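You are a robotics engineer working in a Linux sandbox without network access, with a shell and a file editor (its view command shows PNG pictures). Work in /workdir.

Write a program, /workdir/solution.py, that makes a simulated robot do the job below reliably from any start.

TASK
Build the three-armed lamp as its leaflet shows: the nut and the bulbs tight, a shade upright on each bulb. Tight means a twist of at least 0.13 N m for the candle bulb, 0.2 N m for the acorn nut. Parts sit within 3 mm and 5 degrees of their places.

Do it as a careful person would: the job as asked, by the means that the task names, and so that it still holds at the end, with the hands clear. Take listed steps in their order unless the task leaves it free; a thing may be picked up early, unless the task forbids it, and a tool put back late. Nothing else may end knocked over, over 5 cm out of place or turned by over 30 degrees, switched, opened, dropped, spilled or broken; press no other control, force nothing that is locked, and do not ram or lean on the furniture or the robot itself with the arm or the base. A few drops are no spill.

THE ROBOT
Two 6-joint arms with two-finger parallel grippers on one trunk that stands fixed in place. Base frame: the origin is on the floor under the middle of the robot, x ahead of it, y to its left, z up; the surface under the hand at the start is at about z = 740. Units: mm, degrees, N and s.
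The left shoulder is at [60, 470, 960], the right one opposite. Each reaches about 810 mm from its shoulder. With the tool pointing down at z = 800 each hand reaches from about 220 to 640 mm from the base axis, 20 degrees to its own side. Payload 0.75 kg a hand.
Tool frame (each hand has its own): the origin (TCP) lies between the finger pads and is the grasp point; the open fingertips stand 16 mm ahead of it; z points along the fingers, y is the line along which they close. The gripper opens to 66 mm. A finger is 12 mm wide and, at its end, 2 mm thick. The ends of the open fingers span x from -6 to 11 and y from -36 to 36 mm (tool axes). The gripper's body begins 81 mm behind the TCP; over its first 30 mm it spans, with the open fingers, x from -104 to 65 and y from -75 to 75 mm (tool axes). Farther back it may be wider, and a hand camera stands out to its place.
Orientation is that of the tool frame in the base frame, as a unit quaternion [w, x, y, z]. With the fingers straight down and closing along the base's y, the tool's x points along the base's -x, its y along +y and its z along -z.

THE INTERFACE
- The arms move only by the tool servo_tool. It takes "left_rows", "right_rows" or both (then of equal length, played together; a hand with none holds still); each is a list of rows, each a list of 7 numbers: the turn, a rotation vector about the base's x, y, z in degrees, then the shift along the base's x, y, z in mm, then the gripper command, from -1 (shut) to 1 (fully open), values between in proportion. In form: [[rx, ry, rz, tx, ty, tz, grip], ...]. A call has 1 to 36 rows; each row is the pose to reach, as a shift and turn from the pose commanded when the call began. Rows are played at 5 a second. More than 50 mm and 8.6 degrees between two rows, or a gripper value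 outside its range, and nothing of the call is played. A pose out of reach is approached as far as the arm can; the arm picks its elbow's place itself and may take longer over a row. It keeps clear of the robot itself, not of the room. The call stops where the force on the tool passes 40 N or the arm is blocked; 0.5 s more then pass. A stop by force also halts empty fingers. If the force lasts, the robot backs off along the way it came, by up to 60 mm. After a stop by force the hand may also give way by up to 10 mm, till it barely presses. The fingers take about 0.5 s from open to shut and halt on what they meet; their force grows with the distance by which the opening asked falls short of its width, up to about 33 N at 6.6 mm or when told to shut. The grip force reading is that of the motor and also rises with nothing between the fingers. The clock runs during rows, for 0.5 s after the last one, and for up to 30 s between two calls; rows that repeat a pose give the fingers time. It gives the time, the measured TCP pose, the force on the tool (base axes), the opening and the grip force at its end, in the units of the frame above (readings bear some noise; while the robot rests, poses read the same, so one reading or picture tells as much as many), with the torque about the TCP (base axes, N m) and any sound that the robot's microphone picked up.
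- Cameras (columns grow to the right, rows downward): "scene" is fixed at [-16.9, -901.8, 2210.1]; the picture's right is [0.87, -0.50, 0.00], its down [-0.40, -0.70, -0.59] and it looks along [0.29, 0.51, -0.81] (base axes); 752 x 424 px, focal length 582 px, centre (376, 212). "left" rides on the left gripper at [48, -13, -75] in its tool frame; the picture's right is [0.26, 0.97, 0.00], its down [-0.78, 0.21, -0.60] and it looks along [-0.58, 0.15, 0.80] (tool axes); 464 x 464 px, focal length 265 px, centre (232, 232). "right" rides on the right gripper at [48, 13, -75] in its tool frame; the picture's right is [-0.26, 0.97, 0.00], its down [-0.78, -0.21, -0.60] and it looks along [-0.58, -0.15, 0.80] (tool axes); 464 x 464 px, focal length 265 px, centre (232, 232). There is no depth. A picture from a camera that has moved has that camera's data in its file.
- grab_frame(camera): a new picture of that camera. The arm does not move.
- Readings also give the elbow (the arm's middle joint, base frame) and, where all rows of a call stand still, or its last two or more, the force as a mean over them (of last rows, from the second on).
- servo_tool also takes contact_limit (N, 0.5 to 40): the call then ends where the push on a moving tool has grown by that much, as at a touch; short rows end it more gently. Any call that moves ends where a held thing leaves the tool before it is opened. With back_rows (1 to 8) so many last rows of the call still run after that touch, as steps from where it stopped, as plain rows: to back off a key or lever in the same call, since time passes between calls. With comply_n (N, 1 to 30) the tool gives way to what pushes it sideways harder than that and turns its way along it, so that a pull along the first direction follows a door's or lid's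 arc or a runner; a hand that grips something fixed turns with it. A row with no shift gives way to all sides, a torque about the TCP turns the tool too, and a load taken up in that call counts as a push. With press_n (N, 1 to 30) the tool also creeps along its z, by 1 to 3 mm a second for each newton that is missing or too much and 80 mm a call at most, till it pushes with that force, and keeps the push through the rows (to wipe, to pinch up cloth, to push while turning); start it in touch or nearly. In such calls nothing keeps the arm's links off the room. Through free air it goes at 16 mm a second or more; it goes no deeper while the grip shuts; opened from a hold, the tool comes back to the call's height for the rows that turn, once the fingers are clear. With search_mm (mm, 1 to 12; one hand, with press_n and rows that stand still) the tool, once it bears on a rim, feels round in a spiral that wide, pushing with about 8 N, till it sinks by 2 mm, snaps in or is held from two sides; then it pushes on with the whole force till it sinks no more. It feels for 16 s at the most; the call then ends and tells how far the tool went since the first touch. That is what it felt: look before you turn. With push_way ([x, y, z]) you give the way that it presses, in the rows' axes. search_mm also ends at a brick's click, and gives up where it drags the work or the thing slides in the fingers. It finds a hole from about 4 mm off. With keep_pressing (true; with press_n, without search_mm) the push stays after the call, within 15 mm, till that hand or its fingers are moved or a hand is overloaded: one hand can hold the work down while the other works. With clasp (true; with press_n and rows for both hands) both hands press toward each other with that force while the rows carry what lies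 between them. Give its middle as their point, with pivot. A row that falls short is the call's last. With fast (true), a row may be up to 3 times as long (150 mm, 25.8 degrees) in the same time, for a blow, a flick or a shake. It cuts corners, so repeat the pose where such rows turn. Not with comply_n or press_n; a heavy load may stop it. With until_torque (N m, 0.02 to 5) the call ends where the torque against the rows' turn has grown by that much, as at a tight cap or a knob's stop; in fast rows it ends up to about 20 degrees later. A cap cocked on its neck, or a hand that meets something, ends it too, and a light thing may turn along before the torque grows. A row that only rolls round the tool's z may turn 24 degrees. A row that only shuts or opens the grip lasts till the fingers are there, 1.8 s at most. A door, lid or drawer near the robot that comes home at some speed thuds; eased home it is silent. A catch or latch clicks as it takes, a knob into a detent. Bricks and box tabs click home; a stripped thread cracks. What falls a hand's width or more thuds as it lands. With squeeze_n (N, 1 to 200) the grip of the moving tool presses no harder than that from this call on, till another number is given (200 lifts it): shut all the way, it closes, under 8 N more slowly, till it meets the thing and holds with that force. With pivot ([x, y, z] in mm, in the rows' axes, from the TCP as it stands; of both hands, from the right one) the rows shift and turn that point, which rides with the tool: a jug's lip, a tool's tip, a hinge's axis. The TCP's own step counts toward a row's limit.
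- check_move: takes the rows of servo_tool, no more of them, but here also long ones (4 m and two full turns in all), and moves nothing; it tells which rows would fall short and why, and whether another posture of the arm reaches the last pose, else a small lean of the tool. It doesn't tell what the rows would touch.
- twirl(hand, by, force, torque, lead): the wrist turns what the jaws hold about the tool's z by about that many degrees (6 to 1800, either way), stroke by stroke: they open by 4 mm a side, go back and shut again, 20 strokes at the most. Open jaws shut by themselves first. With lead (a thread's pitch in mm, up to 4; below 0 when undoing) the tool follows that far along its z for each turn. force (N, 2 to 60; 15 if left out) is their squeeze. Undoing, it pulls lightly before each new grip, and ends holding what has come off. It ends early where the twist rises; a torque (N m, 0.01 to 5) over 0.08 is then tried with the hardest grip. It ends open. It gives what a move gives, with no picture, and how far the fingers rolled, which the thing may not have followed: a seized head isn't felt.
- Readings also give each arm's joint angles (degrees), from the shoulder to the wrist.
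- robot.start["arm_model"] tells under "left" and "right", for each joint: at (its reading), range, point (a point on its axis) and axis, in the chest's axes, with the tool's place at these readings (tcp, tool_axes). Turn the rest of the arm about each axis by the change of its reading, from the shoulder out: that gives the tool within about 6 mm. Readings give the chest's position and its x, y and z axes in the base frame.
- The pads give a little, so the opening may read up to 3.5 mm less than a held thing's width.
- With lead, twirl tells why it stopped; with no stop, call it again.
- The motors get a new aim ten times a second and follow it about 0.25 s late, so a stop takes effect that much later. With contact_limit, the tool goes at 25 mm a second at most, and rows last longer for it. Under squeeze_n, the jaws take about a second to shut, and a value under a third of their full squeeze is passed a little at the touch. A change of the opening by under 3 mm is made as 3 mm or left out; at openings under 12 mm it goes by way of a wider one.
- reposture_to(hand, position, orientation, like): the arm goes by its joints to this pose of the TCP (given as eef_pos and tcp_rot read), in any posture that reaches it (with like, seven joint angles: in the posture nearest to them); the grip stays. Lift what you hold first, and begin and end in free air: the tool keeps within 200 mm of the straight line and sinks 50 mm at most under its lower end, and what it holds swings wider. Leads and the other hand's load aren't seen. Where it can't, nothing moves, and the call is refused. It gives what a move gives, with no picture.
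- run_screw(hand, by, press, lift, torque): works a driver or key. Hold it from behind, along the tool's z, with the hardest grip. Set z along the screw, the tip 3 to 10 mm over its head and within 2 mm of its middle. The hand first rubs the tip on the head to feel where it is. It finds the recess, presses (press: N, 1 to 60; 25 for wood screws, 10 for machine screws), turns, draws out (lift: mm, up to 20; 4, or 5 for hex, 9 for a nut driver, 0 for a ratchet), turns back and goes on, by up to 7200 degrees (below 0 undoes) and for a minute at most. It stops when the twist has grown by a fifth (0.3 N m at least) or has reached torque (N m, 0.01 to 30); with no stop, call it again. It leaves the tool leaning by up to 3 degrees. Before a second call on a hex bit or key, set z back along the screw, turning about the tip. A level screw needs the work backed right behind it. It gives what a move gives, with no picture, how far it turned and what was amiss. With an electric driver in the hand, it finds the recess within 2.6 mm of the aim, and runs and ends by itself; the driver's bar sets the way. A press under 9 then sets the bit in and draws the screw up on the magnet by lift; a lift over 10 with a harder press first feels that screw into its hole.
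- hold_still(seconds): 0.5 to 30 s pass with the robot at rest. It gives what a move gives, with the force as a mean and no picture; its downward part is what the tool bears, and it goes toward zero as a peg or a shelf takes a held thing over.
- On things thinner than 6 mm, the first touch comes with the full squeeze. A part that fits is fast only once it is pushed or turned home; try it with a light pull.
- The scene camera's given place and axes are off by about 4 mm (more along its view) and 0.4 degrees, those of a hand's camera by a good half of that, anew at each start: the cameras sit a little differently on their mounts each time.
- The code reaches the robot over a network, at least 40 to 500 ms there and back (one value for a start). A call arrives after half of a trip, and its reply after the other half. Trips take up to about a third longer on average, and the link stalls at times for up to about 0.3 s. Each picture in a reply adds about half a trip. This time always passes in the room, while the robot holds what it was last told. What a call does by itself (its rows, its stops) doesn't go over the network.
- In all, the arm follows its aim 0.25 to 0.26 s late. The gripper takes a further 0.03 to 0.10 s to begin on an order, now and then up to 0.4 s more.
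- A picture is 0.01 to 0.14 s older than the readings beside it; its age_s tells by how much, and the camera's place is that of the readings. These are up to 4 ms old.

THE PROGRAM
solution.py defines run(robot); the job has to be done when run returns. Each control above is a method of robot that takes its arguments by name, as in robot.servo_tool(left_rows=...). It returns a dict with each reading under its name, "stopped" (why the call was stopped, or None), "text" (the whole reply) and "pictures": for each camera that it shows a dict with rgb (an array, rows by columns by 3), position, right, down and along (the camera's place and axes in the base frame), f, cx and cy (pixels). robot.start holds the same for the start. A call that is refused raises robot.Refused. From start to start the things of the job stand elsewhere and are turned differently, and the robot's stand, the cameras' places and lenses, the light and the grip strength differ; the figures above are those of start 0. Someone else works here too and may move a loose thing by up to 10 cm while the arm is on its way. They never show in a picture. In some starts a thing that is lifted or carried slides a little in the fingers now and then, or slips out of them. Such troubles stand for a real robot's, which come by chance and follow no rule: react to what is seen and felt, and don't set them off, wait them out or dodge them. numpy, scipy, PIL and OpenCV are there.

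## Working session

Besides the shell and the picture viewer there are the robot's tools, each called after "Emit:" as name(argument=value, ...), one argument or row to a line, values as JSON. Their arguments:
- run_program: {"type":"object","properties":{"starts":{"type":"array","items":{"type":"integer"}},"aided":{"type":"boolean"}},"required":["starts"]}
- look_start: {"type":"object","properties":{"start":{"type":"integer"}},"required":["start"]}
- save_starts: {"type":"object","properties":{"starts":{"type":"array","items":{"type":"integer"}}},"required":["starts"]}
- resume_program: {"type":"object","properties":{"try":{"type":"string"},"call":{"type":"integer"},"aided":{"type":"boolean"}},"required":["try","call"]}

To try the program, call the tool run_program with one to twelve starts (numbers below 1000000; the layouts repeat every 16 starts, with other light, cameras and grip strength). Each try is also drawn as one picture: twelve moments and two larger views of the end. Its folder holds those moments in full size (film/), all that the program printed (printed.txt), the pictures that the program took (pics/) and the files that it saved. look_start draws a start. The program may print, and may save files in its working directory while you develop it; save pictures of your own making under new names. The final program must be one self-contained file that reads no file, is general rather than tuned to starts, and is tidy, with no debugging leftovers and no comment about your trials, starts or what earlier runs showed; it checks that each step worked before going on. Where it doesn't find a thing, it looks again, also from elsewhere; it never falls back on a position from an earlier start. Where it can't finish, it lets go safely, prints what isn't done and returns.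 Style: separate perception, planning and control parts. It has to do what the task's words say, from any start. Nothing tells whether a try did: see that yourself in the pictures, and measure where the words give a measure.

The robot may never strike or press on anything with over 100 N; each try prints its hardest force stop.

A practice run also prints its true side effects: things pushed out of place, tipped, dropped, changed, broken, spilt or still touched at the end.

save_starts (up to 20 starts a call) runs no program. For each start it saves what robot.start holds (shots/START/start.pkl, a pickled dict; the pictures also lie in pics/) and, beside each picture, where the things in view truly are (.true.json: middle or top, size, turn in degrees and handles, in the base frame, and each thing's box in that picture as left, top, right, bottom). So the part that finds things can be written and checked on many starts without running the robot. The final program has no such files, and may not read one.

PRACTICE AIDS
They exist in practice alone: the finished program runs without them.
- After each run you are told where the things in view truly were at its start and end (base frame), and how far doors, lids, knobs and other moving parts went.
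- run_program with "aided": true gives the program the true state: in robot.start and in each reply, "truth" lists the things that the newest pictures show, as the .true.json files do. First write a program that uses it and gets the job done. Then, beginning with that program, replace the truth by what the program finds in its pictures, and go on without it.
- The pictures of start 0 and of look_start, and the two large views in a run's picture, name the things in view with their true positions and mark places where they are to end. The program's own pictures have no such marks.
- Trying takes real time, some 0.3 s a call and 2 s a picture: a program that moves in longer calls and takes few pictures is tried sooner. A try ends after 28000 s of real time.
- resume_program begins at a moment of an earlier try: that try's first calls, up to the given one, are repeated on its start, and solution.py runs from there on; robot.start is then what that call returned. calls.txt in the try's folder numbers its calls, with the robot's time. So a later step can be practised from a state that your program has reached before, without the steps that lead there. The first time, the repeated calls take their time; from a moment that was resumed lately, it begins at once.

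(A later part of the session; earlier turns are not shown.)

```bash
cd /workdir; cat src/a_geometry.py src/b_shapes.py
```

```text
"""Builds the three-armed lamp: arms, cover, nut, sleeves, bulbs and shades, in the leaflet's order.

The file runs from geometry and part models over perception, planning and control to the job.
Lengths are in mm, angles in degrees; a pose is a 4 x 4 matrix in the base frame.
"""
import functools
import itertools

import cv2
import numpy as np
from scipy import ndimage
from scipy.sparse.csgraph import dijkstra
from scipy.spatial import ConvexHull
from scipy.spatial.transform import Rotation

# ======================================================================================
# Geometry
# ======================================================================================

X, Y, Z = np.eye(3)
TABLE_Z = 740.0
HANDS = ("left", "right")


def norm(v):
    return np.linalg.norm(v, axis=-1)


def unit(v):
    v = np.asarray(v, float)
    return v / np.maximum(norm(v), 1e-9)[..., None]


def dot(a, b):
    return np.sum(a * b, axis=-1)


def angle_between(a, b):
    return np.degrees(np.arccos(np.clip(dot(unit(a), unit(b)), -1, 1)))


def turn(vector):
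    """Rotation matrices from rotation vectors."""
    vector = np.array(vector, float)
    matrices = Rotation.from_rotvec(vector.reshape(-1, 3), degrees=True).as_matrix()
    return matrices.reshape(vector.shape + (3,))


def turn_vector(R):
    vectors = Rotation.from_matrix(np.reshape(R, (-1, 3, 3))).as_rotvec(degrees=True)
    return vectors.reshape(np.shape(R)[:-1])


def about(axis, angles):
    """Rotations by these angles about one unit axis."""
    a = np.radians(angles)[..., None, None]
    cross = np.cross(np.eye(3), axis)
    return np.eye(3) + np.sin(a) * cross + (1 - np.cos(a)) * (cross @ cross)


def turn_onto(a, b):
    """The shortest rotation that takes direction a to direction b."""
    axis = np.cross(a, b)
    if norm(axis) < 1e-9:
        axis = np.cross(a, X if abs(unit(a)[0]) < 0.9 else Y)
    return turn(unit(axis) * angle_between(a, b))


def pose(position=(0, 0, 0), R=np.eye(3)):
    position, R = np.asarray(position, float), np.asarray(R, float)
    T = np.zeros(np.broadcast_shapes(position.shape[:-1], R.shape[:-2]) + (4, 4))
    T[..., :3, :3], T[..., :3, 3], T[..., 3, 3] = R, position, 1
    return T


def pos(T):
    return T[..., :3, 3]


def rot(T):
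    return T[..., :3, :3]


def axis_z(T):
    return T[..., :3, 2]


def inverse(T):
    back = np.swapaxes(rot(T), -1, -2)
    return pose(-(back @ pos(T)[..., None])[..., 0], back)


def apply(T, points):
    """Points (n x 3) moved by one pose, or by each pose of a stack."""
    return points @ np.swapaxes(rot(T), -1, -2) + pos(T)[..., None, :]


def shifted(T, shift):
    return pose(pos(T) + shift, rot(T))


def nudged(T, step):
    """T turned about its own origin by step[:3] and shifted by step[3:], in the outer axes."""
    return pose(pos(T) + step[..., 3:], turn(step[..., :3]) @ rot(T))


def difference(A, B):
    """The step that nudges B onto A."""
    return np.concatenate([turn_vector(rot(A) @ np.swapaxes(rot(B), -1, -2)), pos(A) - pos(B)], -1)


def frame(z, y):
    """Rotations with the given z axis, and a y axis as near to the given one as may be."""
    z = unit(z)
    x = unit(np.cross(y, z))
    return np.stack([x, np.cross(z, x), np.broadcast_to(z, x.shape)], -1)


def heading(angles, rise=0.0):
    a, e = np.broadcast_arrays(np.radians(angles), np.radians(rise))
    return np.stack([np.cos(a) * np.cos(e), np.sin(a) * np.cos(e), np.sin(e)], -1)


def azimuth(v):
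    return np.degrees(np.arctan2(v[..., 1], v[..., 0]))


def wrap(angles):
    return (angles + 180) % 360 - 180


def motion_jacobian(levers):
    """How points at these levers from a body's origin move with the body's step."""
    J = np.zeros((len(levers), 3, 6))
    J[:, :, :3] = np.radians(np.cross(np.eye(3)[None], levers[:, None]).transpose(0, 2, 1))
    J[:, :, 3:] = np.eye(3)
    return J


# ======================================================================================
# Kinematics
# ======================================================================================

class Kinematics:
    """One arm: its joints' geometry, and the zero offsets that part true from read angles."""

    LIMITS = np.array([[-175, 175], [-104, 70], [2, 178], [-175, 175], [10, 126], [-175, 175.0]])
    UPPER = np.array([59.6, 0, 300.0])
    FORE = 300.0
    HAND = 199.7

    def __init__(self, hand):
        side = 1 if hand == "left" else -1
        self.shoulder = np.array([60.0, 470.0 * side, 960.0])
        self.signs = np.array([-side, 1, 1, -side, 1, -side], float)
        self.offsets = np.zeros(6)

    def links(self, joints, true=True):
        """Elbow, wrist and tool pose for joint readings."""
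        a = (joints + self.offsets * true) * self.signs
        base = about(Z, a[..., 0])
        elbow = self.shoulder + base @ about(Y, a[..., 1]) @ self.UPPER
        fore = base @ about(Y, a[..., 1] + a[..., 2])
        wrist = elbow + fore[..., 2] * self.FORE
        R = fore @ about(Z, a[..., 3]) @ about(Y, a[..., 4]) @ about(Z, a[..., 5])
        return elbow, wrist, pose(wrist + R[..., 2] * self.HAND, R)

    def tool(self, joints, true=True):
        return self.links(joints, true)[2]

    def jacobian(self, joints, seat=np.eye(4), true=True):
        """How a frame that rides on the tool moves with the joints."""
        return difference(self.tool(joints + np.eye(6) / 100, true) @ seat, self.tool(joints, true) @ seat).T * 100

    def solve(self, T, true=True):
        """Joint readings for tool poses, with the wrist bent forward; NaN out of reach."""
        w = pos(T) - axis_z(T) * self.HAND - self.shoulder
        upper = norm(self.UPPER)
        crank = np.arctan2(self.UPPER[0], self.UPPER[2])
        cosine = (dot(w, w) - upper ** 2 - self.FORE ** 2) / (2 * upper * self.FORE)
        bend = np.arccos(np.clip(cosine, -1, 1))
        lean = np.arctan2(norm(w[..., :2]), w[..., 2])
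        lean = lean - np.arctan2(self.FORE * np.sin(bend), upper + self.FORE * np.cos(bend))
        arm = np.stack([azimuth(w), np.degrees(lean - crank), np.degrees(bend + crank)], -1)
        fore = about(Z, arm[..., 0]) @ about(Y, arm[..., 1] + arm[..., 2])
        M = np.swapaxes(fore, -1, -2) @ rot(T)
        wrist = np.degrees(np.stack([np.arctan2(M[..., 1, 2], M[..., 0, 2]),
                                     np.arccos(np.clip(M[..., 2, 2], -1, 1)),
                                     np.arctan2(M[..., 2, 1], -M[..., 2, 0])], -1))
        joints = wrap(np.concatenate([arm, wrist], -1) * self.signs - self.offsets * true)
        return np.where(np.abs(cosine)[..., None] > 1, np.nan, joints)

    def room(self, joints):
        """Degrees left to the nearest joint end or to a stretched elbow; negative beyond."""
        left = np.minimum(joints - self.LIMITS[:, 0], self.LIMITS[:, 1] - joints).min(-1)
        return np.nan_to_num(np.minimum(left, (joints[..., 2] - 20) / 2), nan=-99)


# ======================================================================================
# Shapes: distances for clearance and sight lines, edges for matching with pictures
# ======================================================================================

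BRASS, DARK, WHITE, RED, WOOD, CLOTH = COLOURS = range(6)


def polyline_distance(points, line):
    best = np.full(points.shape[:-1], np.inf)
    for a, b in zip(line[:-1], line[1:]):
        along = np.clip(dot(points - a, b - a) / max(dot(b - a, b - a), 1e-9), 0, 1)
        best = np.minimum(best, norm(points - a - along[..., None] * (b - a)))
    return best


def spread(a, b, gap):
    """Evenly spaced points inside the segment from a to b."""
    count = max(1, round(float(norm(b - a)) / gap))
    return a + np.outer((np.arange(count) + 0.5) / count, b - a)


class Field:
    """A function of the plane, tabulated round an outline and continued outward like a distance."""

    def __init__(self, outline, function):
        self.low, self.high = outline.min(0) - 20, outline.max(0) + 20
        self.cell = max(0.25, (self.high - self.low).max() / 500)
        axes = [np.arange(a, b + 2 * self.cell, self.cell) for a, b in zip(self.low, self.high)]
        self.values = function(np.stack(np.meshgrid(*axes, indexing="ij"), -1)).astype(np.float32)

    def __call__(self, u, v):
        cu, cv = np.clip(u, self.low[0], self.high[0]), np.clip(v, self.low[1], self.high[1])
        i = ((cu - self.low[0]) / self.cell + 0.5).astype(np.intp)
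        j = ((cv - self.low[1]) / self.cell + 0.5).astype(np.intp)
        return np.hypot(self.values[i, j], np.hypot(u - cu, v - cv)) * np.sign(self.values[i, j])


class Turned:
    """A profile of (radius, height) corners, anticlockwise, swept round a z axis.

    With `square` it is swept round a rectangle whose half sides exceed the radius by that pair.
    """

    def __init__(self, material, profile, place=pose(), square=None):
        self.material, self.place, self.square = material, place, square
        self.profile = np.array(profile, float)
        self.field = None
        sides = np.diff(self.profile, axis=0)
        self.normals = unit(np.stack([sides[:, 1], -sides[:, 0]], -1))

    def _signed_distance(self, points):
        mirrored = np.stack([np.abs(points[..., 0]), points[..., 1]], -1)
        inside = np.zeros(points.shape[:-1], bool)
        for a, b in zip(self.profile, np.roll(self.profile, -1, 0)):
            if a[1] != b[1]:
                crossing = a[0] + (mirrored[..., 1] - a[1]) * (b[0] - a[0]) / (b[1] - a[1])
                inside ^= ((a[1] > mirrored[..., 1]) != (b[1] > mirrored[..., 1])) & (mirrored[..., 0] < crossing)
        return np.maximum(polyline_distance(mirrored, self.profile), 1e-3) * np.where(inside, -1, 1)

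    def distance(self, points):
        if self.field is None:
            self.field = Field(self.profile, self._signed_distance)
        p = (points - pos(self.place)) @ rot(self.place)
        if self.square is None:
            return self.field(np.hypot(p[..., 0], p[..., 1]), p[..., 2])
        u, v = np.abs(p[..., 0]) - self.square[0], np.abs(p[..., 1]) - self.square[1]
        return self.field(np.maximum(np.maximum(u, v), 0), p[..., 2])

    def _ring(self, radius, height, gap):
        """Points round the axis, with the level outward direction at each."""
        if self.square is None:
            out = heading(np.linspace(0, 360, max(8, int(6.3 * radius / gap)), endpoint=False))
            return out * radius + Z * height, out
        half = np.array([radius + self.square[0], radius + self.square[1], 0])
        sides = [(spread((o + np.cross(Z, o)) * half, (o - np.cross(Z, o)) * half, gap), o) for o in (X, Y, -X, -Y)]
        return (np.vstack([p for p, _ in sides]) + Z * height,
                np.vstack([np.tile(o, (len(p), 1)) for p, o in sides]))

    def surface(self, gap):
        """Points on the surface, and its normals there."""
        points, normals = [], []
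        for a, b, n in zip(self.profile[:-1], self.profile[1:], self.normals):
            for radius, height in spread(a, b, gap):
                ring, out = self._ring(radius, height, gap)
                points.append(ring)
                normals.append(out * n[0] + Z * n[1])
        return apply(self.place, np.vstack(points)), np.vstack(normals) @ rot(self.place).T

    def edges(self, eye, gap):
        """Rows of point, tangent and the normals of the two faces, for the edges seen from the eye."""
        eye = (eye - pos(self.place)) @ rot(self.place)
        rows = [np.zeros((0, 4, 3))]
        closed = np.allclose(self.profile[0], self.profile[-1])
        for k in range(0 if closed else 1, len(self.profile) - 1):
            before, after = self.normals[k - 1], self.normals[k]
            ring, out = self._ring(*self.profile[k], gap)
            n1, n2 = out * before[0] + Z * before[1], out * after[0] + Z * after[1]
            shown = (dot(before, after) < 0.85) | (dot(eye - ring, n1) * dot(eye - ring, n2) < 0)
            rows.append(np.stack([ring, np.cross(Z, out), n1, n2], 1)[shown])
        for a, b, n in zip(self.profile[:-1], self.profile[1:], self.normals):
            if n[0] > 0.05:
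                rows += self._lengthwise_edges(a, b, n, eye, gap)
        rows = np.vstack(rows) @ rot(self.place).T
        rows[:, 0] += pos(self.place)
        return rows

    def _lengthwise_edges(self, a, b, n, eye, gap):
        if self.square is None:
            cosine = (dot(a, n) - eye[2] * n[1]) / max(norm(eye[:2]) * n[0], 1e-9)
            if abs(cosine) >= 0.98:
                return []
            outs = heading(azimuth(eye) + np.degrees(np.arccos(cosine)) * np.array([1, -1]))
            lines = [(o * a[0], o * b[0], o, o) for o in outs]
        else:
            extra = np.array([*self.square, 0])
            lines = [((o + t) * (a[0] + extra), (o + t) * (b[0] + extra), o, t) for o in (X, -X) for t in (Y, -Y)]
        rows = []
        for start, end, o1, o2 in lines:
            start, end = start + Z * a[1], end + Z * b[1]
            rest = [unit(end - start), o1 * n[0] + Z * n[1], o2 * n[0] + Z * n[1]]
            rows.append(np.array([[point, *rest] for point in spread(start, end, gap)]))
        return rows


class Tube:
    """A round tube along a line of (x, z) points."""

    def __init__(self, material, line, radius):
        self.material, self.line, self.radius = material, np.array(line, float), radius
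        self.field = None

    def distance(self, points):
        if self.field is None:
            self.field = Field(self.line, lambda p: np.maximum(polyline_distance(p, self.line), 1e-3))
        return np.hypot(self.field(points[..., 0], points[..., 2]), points[..., 1]) - self.radius

    def _core(self, gap):
        line = np.insert(self.line, 1, 0, axis=1)
        pieces = [(spread(a, b, gap), unit(b - a)) for a, b in zip(line[:-1], line[1:])]
        return np.vstack([p for p, _ in pieces]), np.vstack([np.tile(t, (len(p), 1)) for p, t in pieces])

    def surface(self, gap):
        core, along = self._core(gap)
        normals = np.vstack([np.cross(along, Y) * c + Y * s for c, s, _ in heading(np.arange(0, 360, 60))])
        core = np.vstack([np.tile(core, (6, 1)), np.insert(self.line[[0, -1]], 1, 0, axis=1)])
        normals = np.vstack([normals, -along[0], along[-1]])
        return core + normals * self.radius, normals

    def edges(self, eye, gap):
        core, along = self._core(gap)
        side = unit(np.cross(along, eye - core))
        return np.vstack([np.stack([core + s * self.radius, along, s, s], 1) for s in (side, -side)])


class Hull:
    """The convex hull of some corners."""

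    def __init__(self, material, corners):
        self.material, self.hull = material, ConvexHull(np.array(corners, float))
        self.planes = np.unique(self.hull.equations.round(6), axis=0)

    def distance(self, points):
        return (points @ self.planes[:, :3].T + self.planes[:, 3]).max(-1)

    def surface(self, gap):
        points, normals = [], []
        for corners, plane in zip(self.hull.points[self.hull.simplices], self.hull.equations):
            n = int(norm(corners - np.roll(corners, 1, 0)).max() / gap) + 1
            points.append(np.array([(i, j, n - i - j) for i in range(n + 1) for j in range(n + 1 - i)]) @ corners / n)
            normals.append(np.tile(plane[:3], (len(points[-1]), 1)))
        return np.vstack(points), np.vstack(normals)


def box(material, xs, ys, zs):
    return Hull(material, list(itertools.product(xs, ys, zs)))


def thinned(points, gap):
    """Indices of points, taken farthest first, such that no point is farther than `gap` from them."""
    chosen, distances = [], norm(points - points.mean(0)) + 1e3
    while distances.max() > gap:
        chosen.append(distances.argmax())
        distances = np.minimum(distances, norm(points - points[chosen[-1]]))
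    return np.array(chosen)


def block(material, low, high, place=pose()):
    low, high = np.array(low, float), np.array(high, float)
    half = (high - low) / 2
    r = min(half[:2])
    profile = [(0, -half[2]), (r, -half[2]), (r, half[2]), (0, half[2])]
    return Turned(material, profile, place @ pose((low + high) / 2), square=(half[0] - r, half[1] - r))


class Shape:
    """A rigid thing made of pieces. `round_` says that a turn about its z axis changes nothing."""

    def __init__(self, name, pieces, round_=False, gap=7.0):
        self.name, self.pieces, self.round = name, pieces, round_
        samples = [piece.surface(gap / 2) for piece in pieces]
        self.points = np.vstack([p for p, _ in samples])
        self.normals = np.vstack([n for _, n in samples])
        self.materials = np.concatenate([np.full(len(p), piece.material) for (p, _), piece in zip(samples, pieces)])
        self.middle = (self.points.min(0) + self.points.max(0)) / 2
        self.radius = norm(self.points - self.middle).max() + 2
        outer = np.nonzero(self.distance(self.points + self.normals) > 0)[0]
        kept = outer[thinned(self.points[outer], gap)]
        self.points, self.normals, self.materials = self.points[kept], self.normals[kept], self.materials[kept]

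    def distance(self, points):
        return np.minimum.reduce([piece.distance(points) for piece in self.pieces])

    def edges(self, eye, gap):
        """Points, tangents, outward directions, whether each lies on an outline, and materials."""
        parts = [piece.edges(eye, gap) for piece in self.pieces]
        materials = np.concatenate([np.full(len(rows), piece.material) for rows, piece in zip(parts, self.pieces)])
        point, tangent, n1, n2 = np.vstack(parts).transpose(1, 0, 2)
        sight = unit(eye - point)
        facing = np.stack([dot(sight, n1), dot(sight, n2)])
        shown = facing.max(0) > -0.12
        outline = facing.min(0) < 0.08
        return point[shown], tangent[shown], unit(n1 + n2)[shown], outline[shown], materials[shown]


class Thing:
    """A shape at a pose."""

    def __init__(self, shape, T):
        self.shape, self.T = shape, T

    @property
    def middle(self):
        return apply(self.T, self.shape.middle[None])[0]

    def distance(self, points, within):
        """Distances of points from the thing, cut off at `within`."""
        result = np.full(points.shape[:-1], float(within))
        offset = points - self.middle
        near = np.einsum("...i,...i", offset, offset) < (self.shape.radius + within) ** 2
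        if near.any():
            result[near] = np.minimum(within, self.shape.distance((points[near] - pos(self.T)) @ rot(self.T)))
        return result
```

```bash
cd /workdir; cat src/c_parts.py src/d_pictures.py
```

```text
# ======================================================================================
# The lamp's parts, the fixtures on the table, and the robot's own shape
# ======================================================================================

SOCKETS = pose(R=about(Z, [0, 120, 240])) @ pose([20, 0, 94.7])
HOLDER = pose([90, 0, 8.1])

COLUMN = Shape("column", [
    Turned(BRASS, [(0, 0), (69.5, 0), (69.5, 6.7), (45.8, 12), (24.9, 17.5), (19, 22), (11.15, 34.2), (16.1, 46.5),
                   (15.6, 50.4), (11, 58.9), (30.9, 67.8), (30.9, 70.75), (10.95, 70.75), (10.95, 94.7), (3.9, 94.7),
                   (3.9, 132), (0, 132)]),
    *(Turned(BRASS, [(0, -24), (9.04, -24), (9.04, 0), (6.26, 0), (5.3, -2), (5.3, -22), (0, -22)], socket, (0, 0))
      for socket in SOCKETS)])

ARM = Shape("arm", [
    Turned(BRASS, [(0, -20.4), (4.3, -20.4), (5.05, -19.5), (5.05, 0), (0, 0)], square=(0, 0)),
    block(BRASS, [-6.55, -6.56, 0], [15.5, 6.56, 13.7]),
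    Tube(BRASS, [(15.5, 6.9), (28.2, 6.9), (35.4, 2.2), (43.2, -18.8), (51.8, -26.5), (81.2, -26.7), (90.2, -16.5),
                 (90, 1.7)], 4.23),
    Turned(BRASS, [(0, -6.4), (5, -6.4), (23, -2.5), (23, 0), (0, 0)], HOLDER),
    Turned(DARK, [(0, 0), (10.34, 0), (10.34, 48), (7.2, 48), (7.2, 30), (0, 30)], HOLDER)], gap=5.0)

COVER = Shape("cover", [
    Turned(BRASS, [(4.46, 0), (25.8, 0), (25.8, 9.1), (17.5, 12.5), (6.2, 15.9), (4.46, 15.9), (4.46, 0)])], True, 5.0)

NUT = Shape("nut", [
    Turned(BRASS, [(0, 14), (4.33, 14), (4.33, 0), (10.6, 0), (12.3, 4), (12.2, 17.9), (8.4, 27), (1.75, 35.85),
                   (0, 35.85)])], True, 4.0)

SLEEVE = Shape("sleeve", [Turned(WHITE, [(10.73, 0), (14, 0), (14, 47.8), (10.73, 47.8), (10.73, 0)])], True, 5.0)

BULB = Shape("bulb", [
    Turned(WHITE, [(0, 0), (3.6, 0), (6.7, 3), (6.7, 16.7), (10.9, 22), (15.6, 31), (17.67, 42), (16.66, 53),
                   (12.7, 68), (6.5, 82), (2.8, 87.7), (0, 89)])], True, 5.0)

SHADE = Shape("shade", [
    Turned(RED, [(48, 3.5), (51, 3.5), (29, 71.5), (26, 71.5)]),
    Turned(WOOD, [(48.5, 0), (51.7, 0), (51.7, 3.5), (48.5, 3.5)]),
    Turned(WOOD, [(25.3, 71.5), (29, 71.5), (29, 75), (25.3, 75)])], True, 8.0)

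HOLDER_ON_PAN = Shape("holder", [Turned(piece.material, piece.profile) for piece in ARM.pieces[3:]], True, 5.0)

ARM_RACK = Shape("arm rack", [
    block(WOOD, [-72, -99.6, 0], [71.5, 99.6, 15]), block(WOOD, [-61.8, -99.6, 15], [-34.2, 99.6, 29.4]),
    *(Turned(WOOD, [(0, 29.4), (14.1, 29.4), (14.1, 53.6), (5.5, 53.6), (5.5, 32), (0, 32)], pose([-48, y, 0]), (0, 0))
      for y in (-66, 0, 66))], gap=12.0)

BULB_RACK = Shape("bulb rack", [block(WOOD, [-94.7, -30, 0], [94.7, 30, 21.5])], gap=10.0)

SLEEVE_BOARD = Shape("sleeve board", [
    block(WOOD, [-84.5, -25, 0], [84.5, 25, 11]),
    *(Turned(WOOD, [(0, 11), (8.1, 11), (8.1, 25.6), (0, 25.6)], pose([x, 0, 0])) for x in (-58, 0, 58))], gap=10.0)

LEAFLET = Shape("leaflet", [
    block(WHITE, [0, -209.5, 0], [3, 209.5, 297], pose([0, 0, 3.6], about(Y, 30))),
    block(WHITE, [0, -209.5, 0], [220, 209.5, 3])], gap=25.0)

FINGER_CORNERS = np.array([(x, y, z) for z, xs, ys in [(16, (-2.5, 8.5), (0, 2.5)), (-47, (-22, 29), (0, 17)),
                                                      (-68, (-20, 25), (0, 22))] for x in xs for y in ys], float)
FINGERS = [Shape("finger", [Hull(DARK, FINGER_CORNERS * [1, side, 1])], gap=7.0) for side in (1, -1)]
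PALM = Shape("palm", [
    box(DARK, (-22, 26), (-75, 75), (-68, -128)), box(DARK, (-32, 26), (-28, 28), (-128, -200)),
    box(DARK, (-110, -60), (-22, 22), (-92, -140)), box(DARK, (-70, -22), (-14, 14), (-110, -152)),
    box(DARK, (26, 66), (-27, 27), (-73, -108))], gap=13.0)
LINK = Shape("link", [Tube(DARK, [(0, 0), (0, 300)], 36)], gap=30.0)
TRUNK = Shape("trunk", [box(DARK, (-200, 180), (-620, 620), (500, 832))], gap=200.0)


def fingers(tool, opening):
    return [Thing(shape, tool @ pose(Y * side * opening / 2)) for shape, side in zip(FINGERS, (1, -1))]


# ======================================================================================
# Perception: pictures, and where they were taken from
# ======================================================================================

def blur(image, sigma):
    return cv2.GaussianBlur(image, (0, 0), sigma)


def sample(image, uv):
    uv = uv.astype(np.float32)
    flat = uv.reshape(-1, uv.shape[-2], 2)
    values = cv2.remap(image, flat[..., 0], flat[..., 1], cv2.INTER_LINEAR, borderMode=cv2.BORDER_REPLICATE)
    return values.reshape(uv.shape[:-1] + image.shape[2:])


def flattened(image, H, shape):
    return cv2.warpPerspective(image, H, shape[::-1], flags=cv2.INTER_LINEAR | cv2.WARP_INVERSE_MAP)


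def ramp(values, zero, one):
    return np.clip((values - zero) / (one - zero), 0, 1)


def log_colour(rgb, sigma):
    """Log blue and red against green, and log green."""
    logs = np.log(blur(rgb.astype(np.float32), sigma) + 4)
    return logs[..., 2] - logs[..., 1], logs[..., 0] - logs[..., 1], logs[..., 1]


class Camera:
    """A hand camera: its seat on the tool, and the table's colour as it sees it."""

    def __init__(self, hand, kinematics):
        side = 1 if hand == "left" else -1
        axes = frame([-0.5755, 0.1542 * side, 0.8032], [-0.7758, 0.2079 * side, -0.5958])
        self.hand, self.kinematics = hand, kinematics
        self.nominal = pose([47.6, -12.7 * side, -75.3], axes)
        self.mount = self.nominal.copy()
        self.colours = []

    def place(self, joints):
        return self.kinematics.tool(joints) @ self.mount

    def table_colour(self, rgb):
        blue, red, light = log_colour(rgb[::3, ::3], 0.7)
        table = (blue > 0.1) & (blue > red) & (light > 3.9)
        if table.mean() > 0.15 or table.any() and not self.colours:
            self.colours.append([np.median(channel[table]) for channel in (blue, red, light)])
        return np.median(self.colours, 0)


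class Picture:
    """A hand camera's picture with its pose, its colour classes and what the own fingers hide."""

    def __init__(self, camera, data, joints, opening):
        self.camera, self.rgb, self.opening = camera, data["rgb"], opening
        self.focal, self.centre = data["f"], np.array([data["cx"], data["cy"]]) - 0.5
        self.size = np.array(self.rgb.shape[1::-1])
        told = pose(data["position"], frame(data["along"], data["down"]))
        self.joints = camera.kinematics.solve(told @ inverse(camera.nominal), true=False)
        if np.isnan(self.joints).any():
            self.joints = joints
        self.T = camera.place(self.joints)
        self.colour = blur(self.rgb.astype(np.float32), 0.6)
        self.classes = self._classify(camera.table_colour(self.rgb))
        self.fingers = self._finger_mask()

    @property
    def tool(self):
        return self.T @ inverse(self.camera.mount)

    def _classify(self, table):
        blue, red, light = (channel - level for channel, level in zip(log_colour(self.rgb, 0.8), table))
        plain = ramp(blue, -0.10, -0.16) * ramp(red, 0.22, 0.14)
        classes = np.zeros(self.rgb.shape[:2] + (6,), np.float32)
        classes[..., BRASS] = ramp(blue, -0.42, -0.62) * ramp(red, 0.75, 0.55)
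        classes[..., DARK] = plain * ramp(blue, -0.42, -0.32) * ramp(light, -0.25, -0.55)
        classes[..., WHITE] = plain * ramp(blue, -0.50, -0.40) * ramp(light, -0.5, -0.1) * ramp(red, 0.09, 0.04)
        classes[..., RED] = ramp(red, 0.25, 0.45) * ramp(blue, -0.55, -0.35)
        classes[..., WOOD] = ramp(blue, -0.24, -0.34) * ramp(blue, -0.66, -0.52) * ramp(red, 0.25, 0.17)
        classes[..., CLOTH] = ramp(blue, -0.17, -0.10) * ramp(red, 0.16, 0.08) * ramp(light, -1.4, -1.0)
        return classes

    def _finger_mask(self):
        mask = np.zeros(self.rgb.shape[:2], np.uint8)
        for finger in fingers(pose(), self.opening):
            local = apply(inverse(self.camera.mount) @ finger.T, finger.shape.pieces[0].hull.points)
            uv = local[:, :2] / np.maximum(local[:, 2:], 4) * self.focal + self.centre
            cv2.fillConvexPoly(mask, cv2.convexHull(np.round(uv).astype(np.int32)), 1)
        return cv2.dilate(mask, np.ones((9, 9), np.uint8)) > 0

    def project(self, points):
        """Pixels and depths."""
        local = (points - pos(self.T)) @ rot(self.T)
        return local[..., :2] / np.maximum(local[..., 2:], 1) * self.focal + self.centre, local[..., 2]

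    def sees(self, points, margin=3):
        """Pixels of the points, and whether they are in the picture and clear of the fingers."""
        uv, depth = self.project(points)
        inside = (depth > 15) & (uv > margin).all(-1) & (uv < self.size - 1 - margin).all(-1)
        pixels = np.clip(uv + 0.5, 0, self.size - 1).astype(np.intp)
        return pixels, inside & ~self.fingers[pixels[..., 1], pixels[..., 0]]

    def plan_view(self, corner, cell, shape):
        """The map from the cells of a level grid (rows along x) to pixels, and the cells' depths."""
        lens = np.array([[self.focal, 0, self.centre[0]], [0, self.focal, self.centre[1]], [0, 0, 1]])
        H = lens @ rot(self.T).T @ np.column_stack([Y * cell, X * cell, corner - pos(self.T)])
        return H, (H[2, 0] * np.arange(shape[1]) + H[2, 1] * np.arange(shape[0])[:, None] + H[2, 2]).astype(np.float32)

    def rays(self, uv):
        return np.concatenate([(uv - self.centre) / self.focal, np.ones(uv.shape[:-1] + (1,))], -1) @ rot(self.T).T

    def on_level(self, uv, height=TABLE_Z):
        rays = self.rays(uv)
        return pos(self.T) + rays * ((height - self.T[2, 3]) / rays[..., 2:])


class Grain:
    """The table's colour grain seen from straight above; it ties pictures to each other."""

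    CORNER = np.array([150.0, -780.0])
    EXTENT = np.array([870.0, 1560.0])

    def __init__(self, cell, values, weights):
        self.cell, self.values, self.weights = cell, values, weights

    @classmethod
    def of(cls, picture, cell):
        shape = tuple((cls.EXTENT / cell).astype(int))
        H, depth = picture.plan_view(np.append(cls.CORNER, TABLE_Z), cell, shape)
        table = (picture.classes[..., CLOTH] > 0.5) & (picture.colour[..., 2] < 250) & (picture.colour[..., 1] > 35)
        table = cv2.erode(cv2.morphologyEx(table.astype(np.uint8), cv2.MORPH_CLOSE, np.ones((3, 3))), np.ones((9, 9)))
        footprint = np.maximum(depth ** 2 / np.float32(picture.focal * (picture.T[2, 3] - TABLE_Z)), 0.8)
        mask = ((flattened(table.astype(np.float32), H, shape) > 0.99) & (depth > 10) & (footprint < 3.4)).astype(np.float32)
        tint = flattened(log_colour(picture.rgb, 0.9)[0], H, shape) * mask
        fine, coarse = (blur(tint, s) / (blur(mask, s) + 1e-4) for s in (1.0, 4.7))
        return cls(cell, (fine - coarse) * mask, mask / footprint ** 2)

    @classmethod
    def merged(cls, grains):
        weights = sum(g.weights for g in grains)
        return cls(grains[0].cell, sum(g.values * g.weights for g in grains) / (weights + 1e-6), weights)

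    def matches(self, other, reach, half=13, step=17):
        """Pairs of table points, here and in the other grain, that look alike."""
        both = ((self.weights > 0) & (other.weights > 0)).astype(np.float32)
        if both[::8, ::8].sum() < 20:
            return np.zeros((0, 2, 3))
        r = int(np.ceil(reach / self.cell))
        wide = np.pad(other.values, r + half)
        filled = cv2.boxFilter(both, -1, (2 * half + 1,) * 2, borderType=cv2.BORDER_CONSTANT)
        pairs = []
        for i, j in np.argwhere(filled[half:-half:step, half:-half:step] > 0.72) * step + half:
            patch = self.values[i - half:i + half + 1, j - half:j + half + 1]
            C = cv2.matchTemplate(wide[i:i + 2 * (r + half) + 1, j:j + 2 * (r + half) + 1], patch, cv2.TM_CCORR_NORMED)
            a, b = np.unravel_index(C.argmax(), C.shape)
            if C[a, b] < 0.6 or min(a, b) == 0 or max(a, b) == 2 * r:
                continue
            N = C[a - 1:a + 2, b - 1:b + 2].astype(float)
            skew = (N[0, 2] + N[2, 0] - N[0, 0] - N[2, 2]) / 4
            curve = np.array([[2 * N[1, 1] - N[0, 1] - N[2, 1], skew], [skew, 2 * N[1, 1] - N[1, 0] - N[1, 2]]])
            if np.linalg.eigvalsh(curve)[0] > 0.004:
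                peak = np.linalg.solve(curve, [(N[2, 1] - N[0, 1]) / 2, (N[1, 2] - N[1, 0]) / 2])
                pairs.append([[i, j], np.array([i + a - r, j + b - r]) + peak])
        flat = np.reshape(pairs, (-1, 2, 2)) * self.cell + self.CORNER
        return np.concatenate([flat, np.full(flat.shape[:2] + (1,), TABLE_Z)], -1)


def ground_jacobian(picture, points):
    """How the table points under fixed pixels move with the camera's step."""
    levers = points - pos(picture.T)
    J = motion_jacobian(levers)
    return J[:, :2] - (levers[:, :2] / levers[:, 2:])[:, :, None] * J[:, 2:]


class Calibration:
    """Finds the joints' zero offsets and the cameras' seats from pictures that share table grain."""

    PRIOR = np.array([1.0, 1.0, 1.0, 2.5, 4.0, 3.0, 0.3, 0.3, 0.3, 1.8, 1.8, 1.8])
    PLAY = np.array([0.07, 0.07, 0.07, 0.35, 0.35, 0.35])

    def __init__(self, cameras):
        self.cameras = cameras
        self.values = np.zeros((2, 12))
        self.grain = None

    def _adopt(self):
        for hand, values in zip(HANDS, self.values):
            camera = self.cameras[hand]
            camera.kinematics.offsets = values[:6].copy()
            camera.mount = nudged(camera.nominal, values[6:])

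    def _prediction(self, picture):
        """The camera's pose by the joints, and how it changes with that hand's twelve values."""
        camera, steps = picture.camera, np.eye(6) * 0.01
        T = camera.place(picture.joints)
        varied = [camera.place(picture.joints + steps), camera.kinematics.tool(picture.joints) @ nudged(camera.mount, steps)]
        return T, difference(np.concatenate(varied), T).T / 0.01

    def _adjust(self, pictures, links, noise):
        count = 24 + 6 * len(pictures)
        for round_ in range(9):
            H, g = np.zeros((count, count)), np.zeros(count)
            H[:24, :24] = np.diag(np.tile(self.PRIOR, 2) ** -2.0)
            g[:24] = H[:24, :24] @ self.values.ravel()

            def add(columns, J, residuals, weights):
                H[np.ix_(columns, columns)] += J.T @ (J * weights[:, None])
                g[columns] += J.T @ (residuals * weights)

            own = [24 + 6 * k + np.arange(6) for k in range(len(pictures))]
            for picture, columns in zip(pictures, own):
                T, J = self._prediction(picture)
                gap = difference(picture.T, T)
                shared = 12 * HANDS.index(picture.camera.hand) + np.arange(12)
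                add(np.r_[columns, shared], np.hstack([np.eye(6), -J]), gap, 1 / (self.PLAY ** 2 + gap ** 2 / 6))
            scale = noise * max(1, 8 * 0.55 ** round_)
            for i, j, uv_i, uv_j in links:
                a, b = pictures[i].on_level(uv_i), pictures[j].on_level(uv_j)
                J = np.concatenate([ground_jacobian(pictures[i], (a + b) / 2), -ground_jacobian(pictures[j], (a + b) / 2)], 2)
                weights = 0.5 / (scale ** 2 + norm(a - b) ** 2)
                add(np.r_[own[i], own[j]], J.reshape(-1, 12), (a - b)[:, :2].ravel(), np.repeat(weights, 2))
            step = -np.linalg.solve(H, g)
            self.values += step[:24].reshape(2, 12)
            self._adopt()
            for picture, columns in zip(pictures, own):
                picture.T = nudged(picture.T, step[columns])
        self.doubt = np.sqrt(np.diag(np.linalg.inv(H))[:24]).reshape(2, 12)

    def solve(self, pictures):
        passes = [(2.6, 65, 4.0), (1.5, 22, 1.5)] * (self.grain is None) + [(1.5, 6, 0.7), (1.5, 4, 0.6)]
        for cell, reach, noise in passes:
            grains = [Grain.of(picture, cell) for picture in pictures]
            links = []
            for i, j in itertools.combinations(range(len(pictures)), 2):
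                pairs = grains[i].matches(grains[j], reach)
                if len(pairs) >= 3:
                    links.append((i, j, pictures[i].project(pairs[:, 0])[0], pictures[j].project(pairs[:, 1])[0]))
            self._adjust(pictures, links, noise)
        self.grain = Grain.merged([Grain.of(picture, 1.5) for picture in pictures])

    def register(self, picture):
        """Refine a picture's pose against the table's grain; returns how many patches agree."""
        pairs = Grain.of(picture, 1.5).matches(self.grain, 7)
        if len(pairs) < 5:
            return 0
        uv, told = picture.project(pairs[:, 0])[0], picture.T
        for scale in (3, 1.5, 0.8, 0.6, 0.6):
            gaps = (picture.on_level(uv) - pairs[:, 1])[:, :2]
            J = ground_jacobian(picture, pairs[:, 1]).reshape(-1, 6)
            weights = np.repeat(1 / (scale ** 2 + norm(gaps) ** 2), 2)
            drift = difference(picture.T, told)
            prior = 1 / (2 * self.PLAY ** 2 + drift ** 2 / 6)
            H = J.T @ (J * weights[:, None]) + np.diag(prior)
            picture.T = nudged(picture.T, -np.linalg.solve(H, J.T @ (gaps.ravel() * weights) + prior * drift))
        return int((norm(gaps) < 1.2).sum())
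```

```bash
cd /workdir; cat src/e_fitting.py src/f_finding.py
```

```text
# ======================================================================================
# Perception: fitting a shape's edges to pictures
# ======================================================================================

SIGHT_STEPS = np.cumsum(np.linspace(1.2, 5.5, 44)) + 0.8


def hidden(points, eye, things):
    """Which points the things hide from the eye."""
    sight = eye - points
    reach = np.minimum(SIGHT_STEPS, norm(sight)[:, None] - 10)
    samples = points[:, None] + unit(sight)[:, None] * reach[..., None]
    blocked = np.zeros(len(points), bool)
    for thing in things:
        along = np.clip(dot(thing.middle - points, unit(sight)), 0, SIGHT_STEPS[-1])
        near = (norm(points + unit(sight) * along[:, None] - thing.middle) < thing.shape.radius) & ~blocked
        if near.any():
            blocked[near] = thing.distance(samples[near], 1).min(1) < -0.35
    return blocked


class Sighting:
    """The edges that a thing should show in one picture, and where the picture has them."""

    def __init__(self, thing, picture, others=(), carrier=np.eye(4)):
        self.picture, self.carrier = picture, carrier
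        placed = Thing(thing.shape, carrier @ thing.T)
        eye = apply(inverse(placed.T), pos(picture.T)[None])[0]
        gap = max(1.5, 4.5 * norm(eye - thing.shape.middle) / picture.focal)
        columns = thing.shape.edges(eye, gap)
        points = apply(placed.T, columns[0])
        keep = picture.sees(points, 6)[1] & (points[:, 2] > TABLE_Z - 3)
        keep[keep] = ~hidden(points[keep], pos(picture.T), [placed, *others])
        self.points, self.tangents, self.outward, self.outline, self.materials = (c[keep] for c in columns)
        self.targets = self.normals = self.strength = None

    def search(self, T, reach):
        """Look across each edge, up to `reach` pixels, for the step in colour that suits it best."""
        picture, T = self.picture, self.carrier @ T
        uv, along, out = (picture.project(apply(T, self.points + d))[0] for d in (0, self.tangents * 0.2, self.outward * 0.2))
        along = unit(along - uv)
        normals = along[:, ::-1] * [1, -1]
        normals *= np.where(dot(normals, out - uv) < 0, -1, 1)[:, None]
        offsets = np.arange(-2 * np.ceil(reach) - 6, 2 * np.ceil(reach) + 7) / 2
        lines = uv[:, None] + normals[:, None] * offsets[:, None]
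        colour = sum(sample(picture.colour, lines + along[:, None] * s) for s in (-1.2, 0, 1.2)) / 3
        slope = norm(np.gradient(colour, axis=1)) * 2
        contrast = norm(np.gradient(np.log(colour + 12), axis=1)) * 2
        own = np.zeros(lines.shape[:2], np.float32)
        for material in np.unique(self.materials):
            rows = self.materials == material
            own[rows] = sample(np.ascontiguousarray(picture.classes[..., material]), lines[rows])
        inner, outer = np.roll(own, 4, 1), np.roll(own, -4, 1)
        score = contrast / (contrast + 0.12) * (0.25 + 0.75 * inner)
        score *= np.where(self.outline[:, None], 1 - 0.45 * outer, 0.8)
        score *= (slope >= np.roll(slope, 1, 1)) & (slope > np.roll(slope, -1, 1)) & (np.abs(offsets) <= reach)
        best = np.clip((score * np.exp(-(offsets / reach) ** 2)).argmax(1), 1, len(offsets) - 2)
        rows = np.arange(len(uv))
        before, peak, after = (slope[rows, best + k] for k in (-1, 0, 1))
        found = offsets[best] + np.clip((after - before) / np.maximum(2 * peak - before - after, 1e-6), -1, 1) / 4
        self.normals, self.targets = normals, dot(uv, normals) + found
        self.strength = ramp(score[rows, best], 0.08, 0.4)

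    def residuals(self, T):
        """Pixel gaps, and how they change as the edge points move."""
        picture = self.picture
        points = apply(self.carrier @ T, self.points)
        uv, depth = picture.project(points)
        slant = dot(self.normals, uv - picture.centre)[:, None]
        gradient = np.hstack([self.normals * picture.focal, -slant]) / np.maximum(depth, 1)[:, None] @ rot(picture.T).T
        return dot(uv, self.normals) - self.targets, gradient, points


class Fit:
    """A fitted pose, with the share of expected edges that were found and the pose's covariance."""

    def __init__(self, T, shares, counts, covariance):
        self.T, self.shares, self.counts, self.covariance = T, np.array(shares), np.array(counts), covariance
        self.share = float(self.shares @ self.counts / max(self.counts.sum(), 1))


def fit_pose(thing, pictures, others=(), slack=(6.0, 6.0), reaches=(10, 6, 3.5, 2, 2), carriers=None):
    """Fit a thing to pictures. `slack` is the doubt in its turn and place: two or six numbers.

    With `carriers`, the thing's pose counts from a frame that stood at these poses for the pictures.
    """
    slack = np.repeat(slack, 6 // len(slack)) ** -2.0
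    carriers = [np.eye(4)] * len(pictures) if carriers is None else carriers
    start, T = thing.T @ pose(thing.shape.middle), thing.T
    sightings, H = [], np.diag(slack)
    for stage, reach in enumerate(reaches):
        if stage % 2 == 0 and (stage < len(reaches) - 1 or not stage):
            sightings = [Sighting(Thing(thing.shape, T), p, others, c) for p, c in zip(pictures, carriers)]
        usable = [s for s in sightings if len(s.points) > 5]
        for sighting in usable:
            sighting.search(T, reach)
        for scale in (reach / 2.5, reach / 4, reach / 4):
            centred = T @ pose(thing.shape.middle)
            H, g = np.diag(slack), slack * difference(centred, start)
            for s in usable:
                gaps, gradient, points = s.residuals(T)
                levers = apply(inverse(s.carrier), points) - pos(centred)
                J = np.einsum("ni,nij->nj", gradient @ rot(s.carrier), motion_jacobian(levers))
                weights = s.strength / (scale ** 2 + gaps ** 2) / 4
                H, g = H + J.T @ (J * weights[:, None]), g + J.T @ (gaps * weights)
            T = nudged(centred, -np.linalg.solve(H, g)) @ pose(-thing.shape.middle)
    shares = [float(np.mean(s.strength * ramp(np.abs(s.residuals(T)[0]), 1.6, 0.8))) if len(s.points) > 5 else 0.0
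              for s in sightings]
    return Fit(T, shares, [len(s.points) for s in sightings], np.linalg.inv(H))


def fit_sockets(column, pictures, others):
    """Find how a column is turned, once its place is known."""
    turned = [Thing(COLUMN, T) for T in column.T @ pose(R=about(Z, np.arange(-60, 60, 10)))]
    best = max((fit_pose(thing, pictures[:3], others, (0.1, 0.1, 8, 0.3, 0.3, 0.2), (3,)) for thing in turned), key=lambda fit: fit.share)
    return fit_pose(Thing(COLUMN, best.T), pictures, others, (0.2, 0.2, 8, 2, 2, 0.6), (3, 2, 2))


# ======================================================================================
# Perception: finding things anywhere on the table
# ======================================================================================

def sphere_directions(count):
    k = np.arange(count) + 0.5
    return heading(k * 137.5078, np.degrees(np.arcsin(1 - 2 * k / count)))


ANY_AXIS = np.array([np.eye(3)] + [turn_onto(Z, d) for d in sphere_directions(140)])
STANDING = {COLUMN: 120, ARM_RACK: 360, BULB_RACK: 180, SLEEVE_BOARD: 180, LEAFLET: 360}
CORES = {COLUMN: 8.0, ARM_RACK: 8.0, HOLDER_ON_PAN: 26.0}
CELL = 4.0
GRID_CORNER = np.array([160.0, -720.0, TABLE_Z + 2])
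GRID_COUNTS = np.array([180, 370, 46])


def cell_centres(cells):
    return GRID_CORNER + cells * CELL


def cells_of(points):
    return np.moveaxis(np.clip((points - GRID_CORNER) / CELL + 0.5, 0, GRID_COUNTS - 1).astype(np.intp), -1, 0)


def gathered(picture, layers, level):
    """Layers of a picture spread over one level of the grid, counting less from afar."""
    shape = tuple(GRID_COUNTS[:2])
    H, depth = picture.plan_view(cell_centres(Z * level), CELL, shape)
    return flattened(layers, H, shape) * ((depth > 30) * (300 / np.maximum(depth, 250)) ** 2)[..., None]


class Backdrop:
    """The table top's outline and the leaflet that stands on it."""

    def __init__(self, pictures):
        sums = sum(gathered(p, np.dstack([p.classes[..., CLOTH] * ~p.fingers, ~p.fingers]), 0) for p in pictures)
        cloth = sums[..., 0] / (sums[..., 1] + 0.1)
        plain = ndimage.binary_opening(cloth > 0.55, iterations=3)
        labels = ndimage.label(plain)[0]
        cells = np.argwhere(labels == np.bincount(labels[plain]).argmax())
        outline = cv2.boxPoints(cv2.minAreaRect((GRID_CORNER[:2] + cells * CELL).astype(np.float32)))
        self.table = Hull(CLOTH, [(x, y, z) for x, y in outline for z in (0, 2000)])
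        self.leaflet = self._find_leaflet(np.minimum(cloth, 0.4), pictures)

    @staticmethod
    def _find_leaflet(cloth, pictures):
        def border(margin):
            corners = np.array([[60, 210 + margin, 0], [-margin, 210 + margin, 0]])
            corners = np.vstack([corners, corners[::-1] * [1, -1, 1]])
            return np.vstack([spread(a, b, 12) for a, b in zip(corners, corners[1:])])

        places = np.stack(np.meshgrid(np.arange(540, 860, 6), np.arange(-260, 260, 8), TABLE_Z), -1).reshape(-1, 1, 3)
        poses = pose(places, about(Z, np.arange(-24, 25, 2))).reshape(-1, 4, 4).astype(np.float32)
        inside, outside = (cloth[tuple(cells_of(apply(poses, border(margin)))[:2])].mean(1) for margin in (-7, 7))
        guess = Thing(LEAFLET, poses[(outside - inside).argmax()].astype(float))
        return verify(LEAFLET, guess.T, pictures, [])[0]

    def plain(self, picture):
        """The pixels that would show the bare table if nothing but the leaflet stood on it."""
        uv = np.moveaxis(np.mgrid[1.5:picture.size[1]:4, 1.5:picture.size[0]:4][::-1], 0, -1)
        ground = picture.on_level(uv)
        plain = (picture.rays(uv)[..., 2] < -0.1) & (self.table.distance(ground) < -4)
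        back = inverse(self.leaflet.T)
        eye, ground = apply(back, pos(picture.T)[None])[0], apply(back, ground)
        plain &= (ground[..., 0] < -4) | (np.abs(ground[..., 1]) > 216)
        facing = heading(180, 30)
        share = dot(eye, facing) / (dot(eye - ground, facing) + 1e-9)
        hit = eye + (ground - eye) * share[..., None]
        plain &= (share < 0) | (share > 1) | (np.abs(hit[..., 1]) > 216) | (hit[..., 2] > 270)
        return cv2.resize(plain.astype(np.uint8), tuple(picture.size), interpolation=cv2.INTER_NEAREST) > 0


class Votes:
    """For each cell of the space over the table, how far the pictures agree on each material."""

    def __init__(self, pictures, backdrop):
        self.table = backdrop.table
        sums = np.zeros((2, GRID_COUNTS[2], *GRID_COUNTS[:2], 4), np.float32)
        for picture in pictures:
            usable = backdrop.plain(picture) & ~picture.fingers
            layers = np.dstack([picture.classes, usable]) * usable[..., None]
            for total, four in zip(sums, (layers[..., :4].copy(), layers[..., -4:].copy())):
                for level in range(GRID_COUNTS[2]):
                    total[level] += gathered(picture, four, level)
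        shares = np.concatenate([sums[0], sums[1, ..., 7 - len(COLOURS):-1]], -1) / (sums[1, ..., -1:] + 0.4)
        shares = shares.transpose(3, 1, 2, 0)
        self.values = np.ascontiguousarray(np.maximum(shares[:CLOTH] - 1.5 * shares[CLOTH], -0.4))

    def erase(self, thing):
        """Take the votes away that a known thing accounts for."""
        corners = apply(thing.T, thing.shape.points)
        low, high = cells_of(corners.min(0) - 12), cells_of(corners.max(0) + 16)
        cells = np.moveaxis(np.mgrid[low[0]:high[0], low[1]:high[1], low[2]:high[2]], 0, -1)
        gaps = thing.distance(cell_centres(cells), 20)
        region = self.values[:, low[0]:high[0], low[1]:high[1], low[2]:high[2]]
        region[:, gaps < -1] = -0.4
        for material in np.unique(thing.shape.materials):
            region[material][gaps < 4] = np.minimum(region[material][gaps < 4], 0)

    def scorer(self, shape, count):
        """A function that rates poses of the shape: its material inside its skin, and none just outside."""
        rays = shape.points[:, None] + shape.normals[:, None] * np.arange(4, 60, 3)[:, None]
        exposed = np.nonzero(shape.distance(rays).min(1) > 1)[0]
        picked = exposed[np.linspace(0, len(exposed) - 1, min(count, len(exposed))).astype(int)]
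        points, normals, materials = shape.points[picked], shape.normals[picked], shape.materials[picked]
        skin = np.vstack([points - normals * 1.5, points + normals * (5 + shape.radius / 15)]).astype(np.float32)

        def rate(poses):
            placed = apply(poses.astype(np.float32), skin)
            inside, outside = np.split(self.values[(np.tile(materials, 2), *cells_of(placed))], 2, -1)
            heights, beyond = np.split(placed[..., 2] - TABLE_Z, 2, -1)
            inside = np.where(heights < -2, -0.4, inside)
            return inside.mean(-1) - 0.5 * (np.maximum(outside, 0) * (beyond > 0)).mean(-1)
        return lambda poses: np.concatenate([rate(poses[k:k + 8000]) for k in range(0, len(poses), 8000)])

    def guesses(self, shape, count):
        """The best few poses for a shape, well apart, with their scores."""
        standing, core = shape in STANDING, Z * CORES.get(shape, shape.middle[2])
        values = self.values[DARK if shape is HOLDER_ON_PAN else np.bincount(shape.materials).argmax()]
        stride = 2 if shape.radius < 50 else 3
        cells = np.argwhere(values[::stride, ::stride, ::1 if standing else 2] > 0.15) * [stride, stride, 2 - standing]
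        cells = cells[(self.table.distance(cell_centres(cells)) < 12) & ((cells[:, 2] == core[2] // CELL) | (not standing))]
        seeds = cell_centres(cells[np.argsort(-values[tuple(cells.T)])[:3000]])
        if not len(seeds):
            return []
        if standing:
            seeds[:, 2] = TABLE_Z + core[2]
        turns = about(Z, np.arange(0, STANDING[shape], 7.5)) if standing else ANY_AXIS
        poses = pose(seeds[:, None] - turns @ core, turns).reshape(-1, 4, 4)
        poses = poses[np.argsort(-self.scorer(shape, 60 if standing else 30)(poses))[:15000]]
        rate, found = self.scorer(shape, 200), []
        poses = poses[np.argsort(-rate(poses))]
        while len(poses) and len(found) < count:
            found.append(climb(poses[0], shape, rate, standing))
            near = norm(apply(poses, core[None])[:, 0] - apply(poses[0], core[None])) < max(16, 0.45 * shape.radius)
            alike = angle_between(poses[:, :3, 0 if standing else 2], poses[0, :3, 0 if standing else 2]) < 55
            poses = poses[~(near & alike)]
        return found


def climb(T, shape, rate, standing):
    """Improve a pose by ever smaller random steps; returns it with its score."""
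    random = np.random.default_rng(0)
    free = np.array([0, 0, 1, 1, 1, 0]) * 0.6 if standing else np.ones(6)
    centred = T @ pose(shape.middle)
    for size in (1.0, 0.7, 0.5, 0.3):
        steps = random.normal(size=(120, 6)) * [9, 9, 9, 4, 4, 4] * free * size
        steps[0] = 0
        scores = rate(nudged(centred, steps) @ pose(-shape.middle))
        centred = nudged(centred, steps[np.argsort(-scores)[:6]].mean(0))
    T = centred @ pose(-shape.middle)
    return T, float(rate(T[None])[0])


def best_views(thing, pictures, count=6):
    """The pictures that show a thing largest, from different sides."""
    points = apply(thing.T, thing.shape.points[:40])
    sights = np.array([thing.middle - pos(picture.T) for picture in pictures])
    worth = np.array([picture.sees(points)[1].mean() for picture in pictures]) * (150 / np.maximum(norm(sights), 100)) ** 1.5
    chosen = []
    while len(chosen) < count and worth.max() > 0.03:
        chosen.append(worth.argmax())
        worth = worth * ramp(angle_between(sights, sights[chosen[-1]]), -15, 45)
        worth[chosen] = 0
    return [pictures[k] for k in chosen]


def colour_match(thing, pictures, others=()):
    """The share of a thing's visible surface that has its material's colour in the pictures."""
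    total = count = 0.0
    points, normals = apply(thing.T, thing.shape.points[:150]), thing.shape.normals[:150] @ rot(thing.T).T
    for picture in pictures:
        pixels, seen = picture.sees(points)
        seen &= dot(unit(pos(picture.T) - points), normals) > 0.35
        seen[seen] = ~hidden(points[seen], pos(picture.T), [thing, *others])
        total += picture.classes[pixels[seen, 1], pixels[seen, 0], thing.shape.materials[:150][seen]].sum()
        count += seen.sum()
    return total / max(count, 8)


def verify(shape, T, pictures, others):
    """Fit a guess to the pictures; returns the thing and how well it suits them."""
    thing = Thing(shape, T)
    views = best_views(thing, pictures)
    slack = (0.3, 0.3, 8, 8, 8, 0.6) if shape in STANDING else (12, 6)
    fit = fit_pose(thing, views, others, slack, reaches=(9, 6, 4, 3, 2, 2))
    if shape is COLUMN:
        fit = fit_sockets(Thing(shape, fit.T), views, others)
    thing = Thing(shape, fit.T)
    return thing, fit.share * np.sqrt(colour_match(thing, views, others)) * ramp(fit.counts.sum(), 10, 50)


def overlap(a, b):
    """The share of a's surface that lies in or on b."""
    return float((b.distance(apply(a.T, a.shape.points), 5) < 1).mean())


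def find(shape, count, votes, pictures, known):
    """Up to `count` things of a shape, other than the known ones."""
    if shape is ARM:
        rate, guesses = votes.scorer(ARM, 250), []
        for T, score in votes.guesses(HOLDER_ON_PAN, 6 + 5 * count):
            poses = T @ pose(R=about(Z, np.arange(0, 360, 8))) @ inverse(HOLDER)
            guesses.append(climb(poses[rate(poses).argmax()], ARM, rate, False))
    else:
        guesses = votes.guesses(shape, 4 + 5 * count)
    found = []
    for T, score in sorted(guesses, key=lambda pair: -pair[1]):
        sure = [thing for thing, quality in found if quality > 0.6]
        if score > 0.05 and len(sure) < count and all(overlap(Thing(shape, T), thing) < 0.2 for thing in sure):
            found.append(verify(shape, T, pictures, known + sure))
    things = []
    for thing, quality in sorted(found, key=lambda pair: -pair[1]):
        if quality > 0.33 and len(things) < count and all(overlap(thing, other) < 0.3 for other in known + things):
            thing.quality = quality
            things.append(thing)
            votes.erase(thing)
    return things
```

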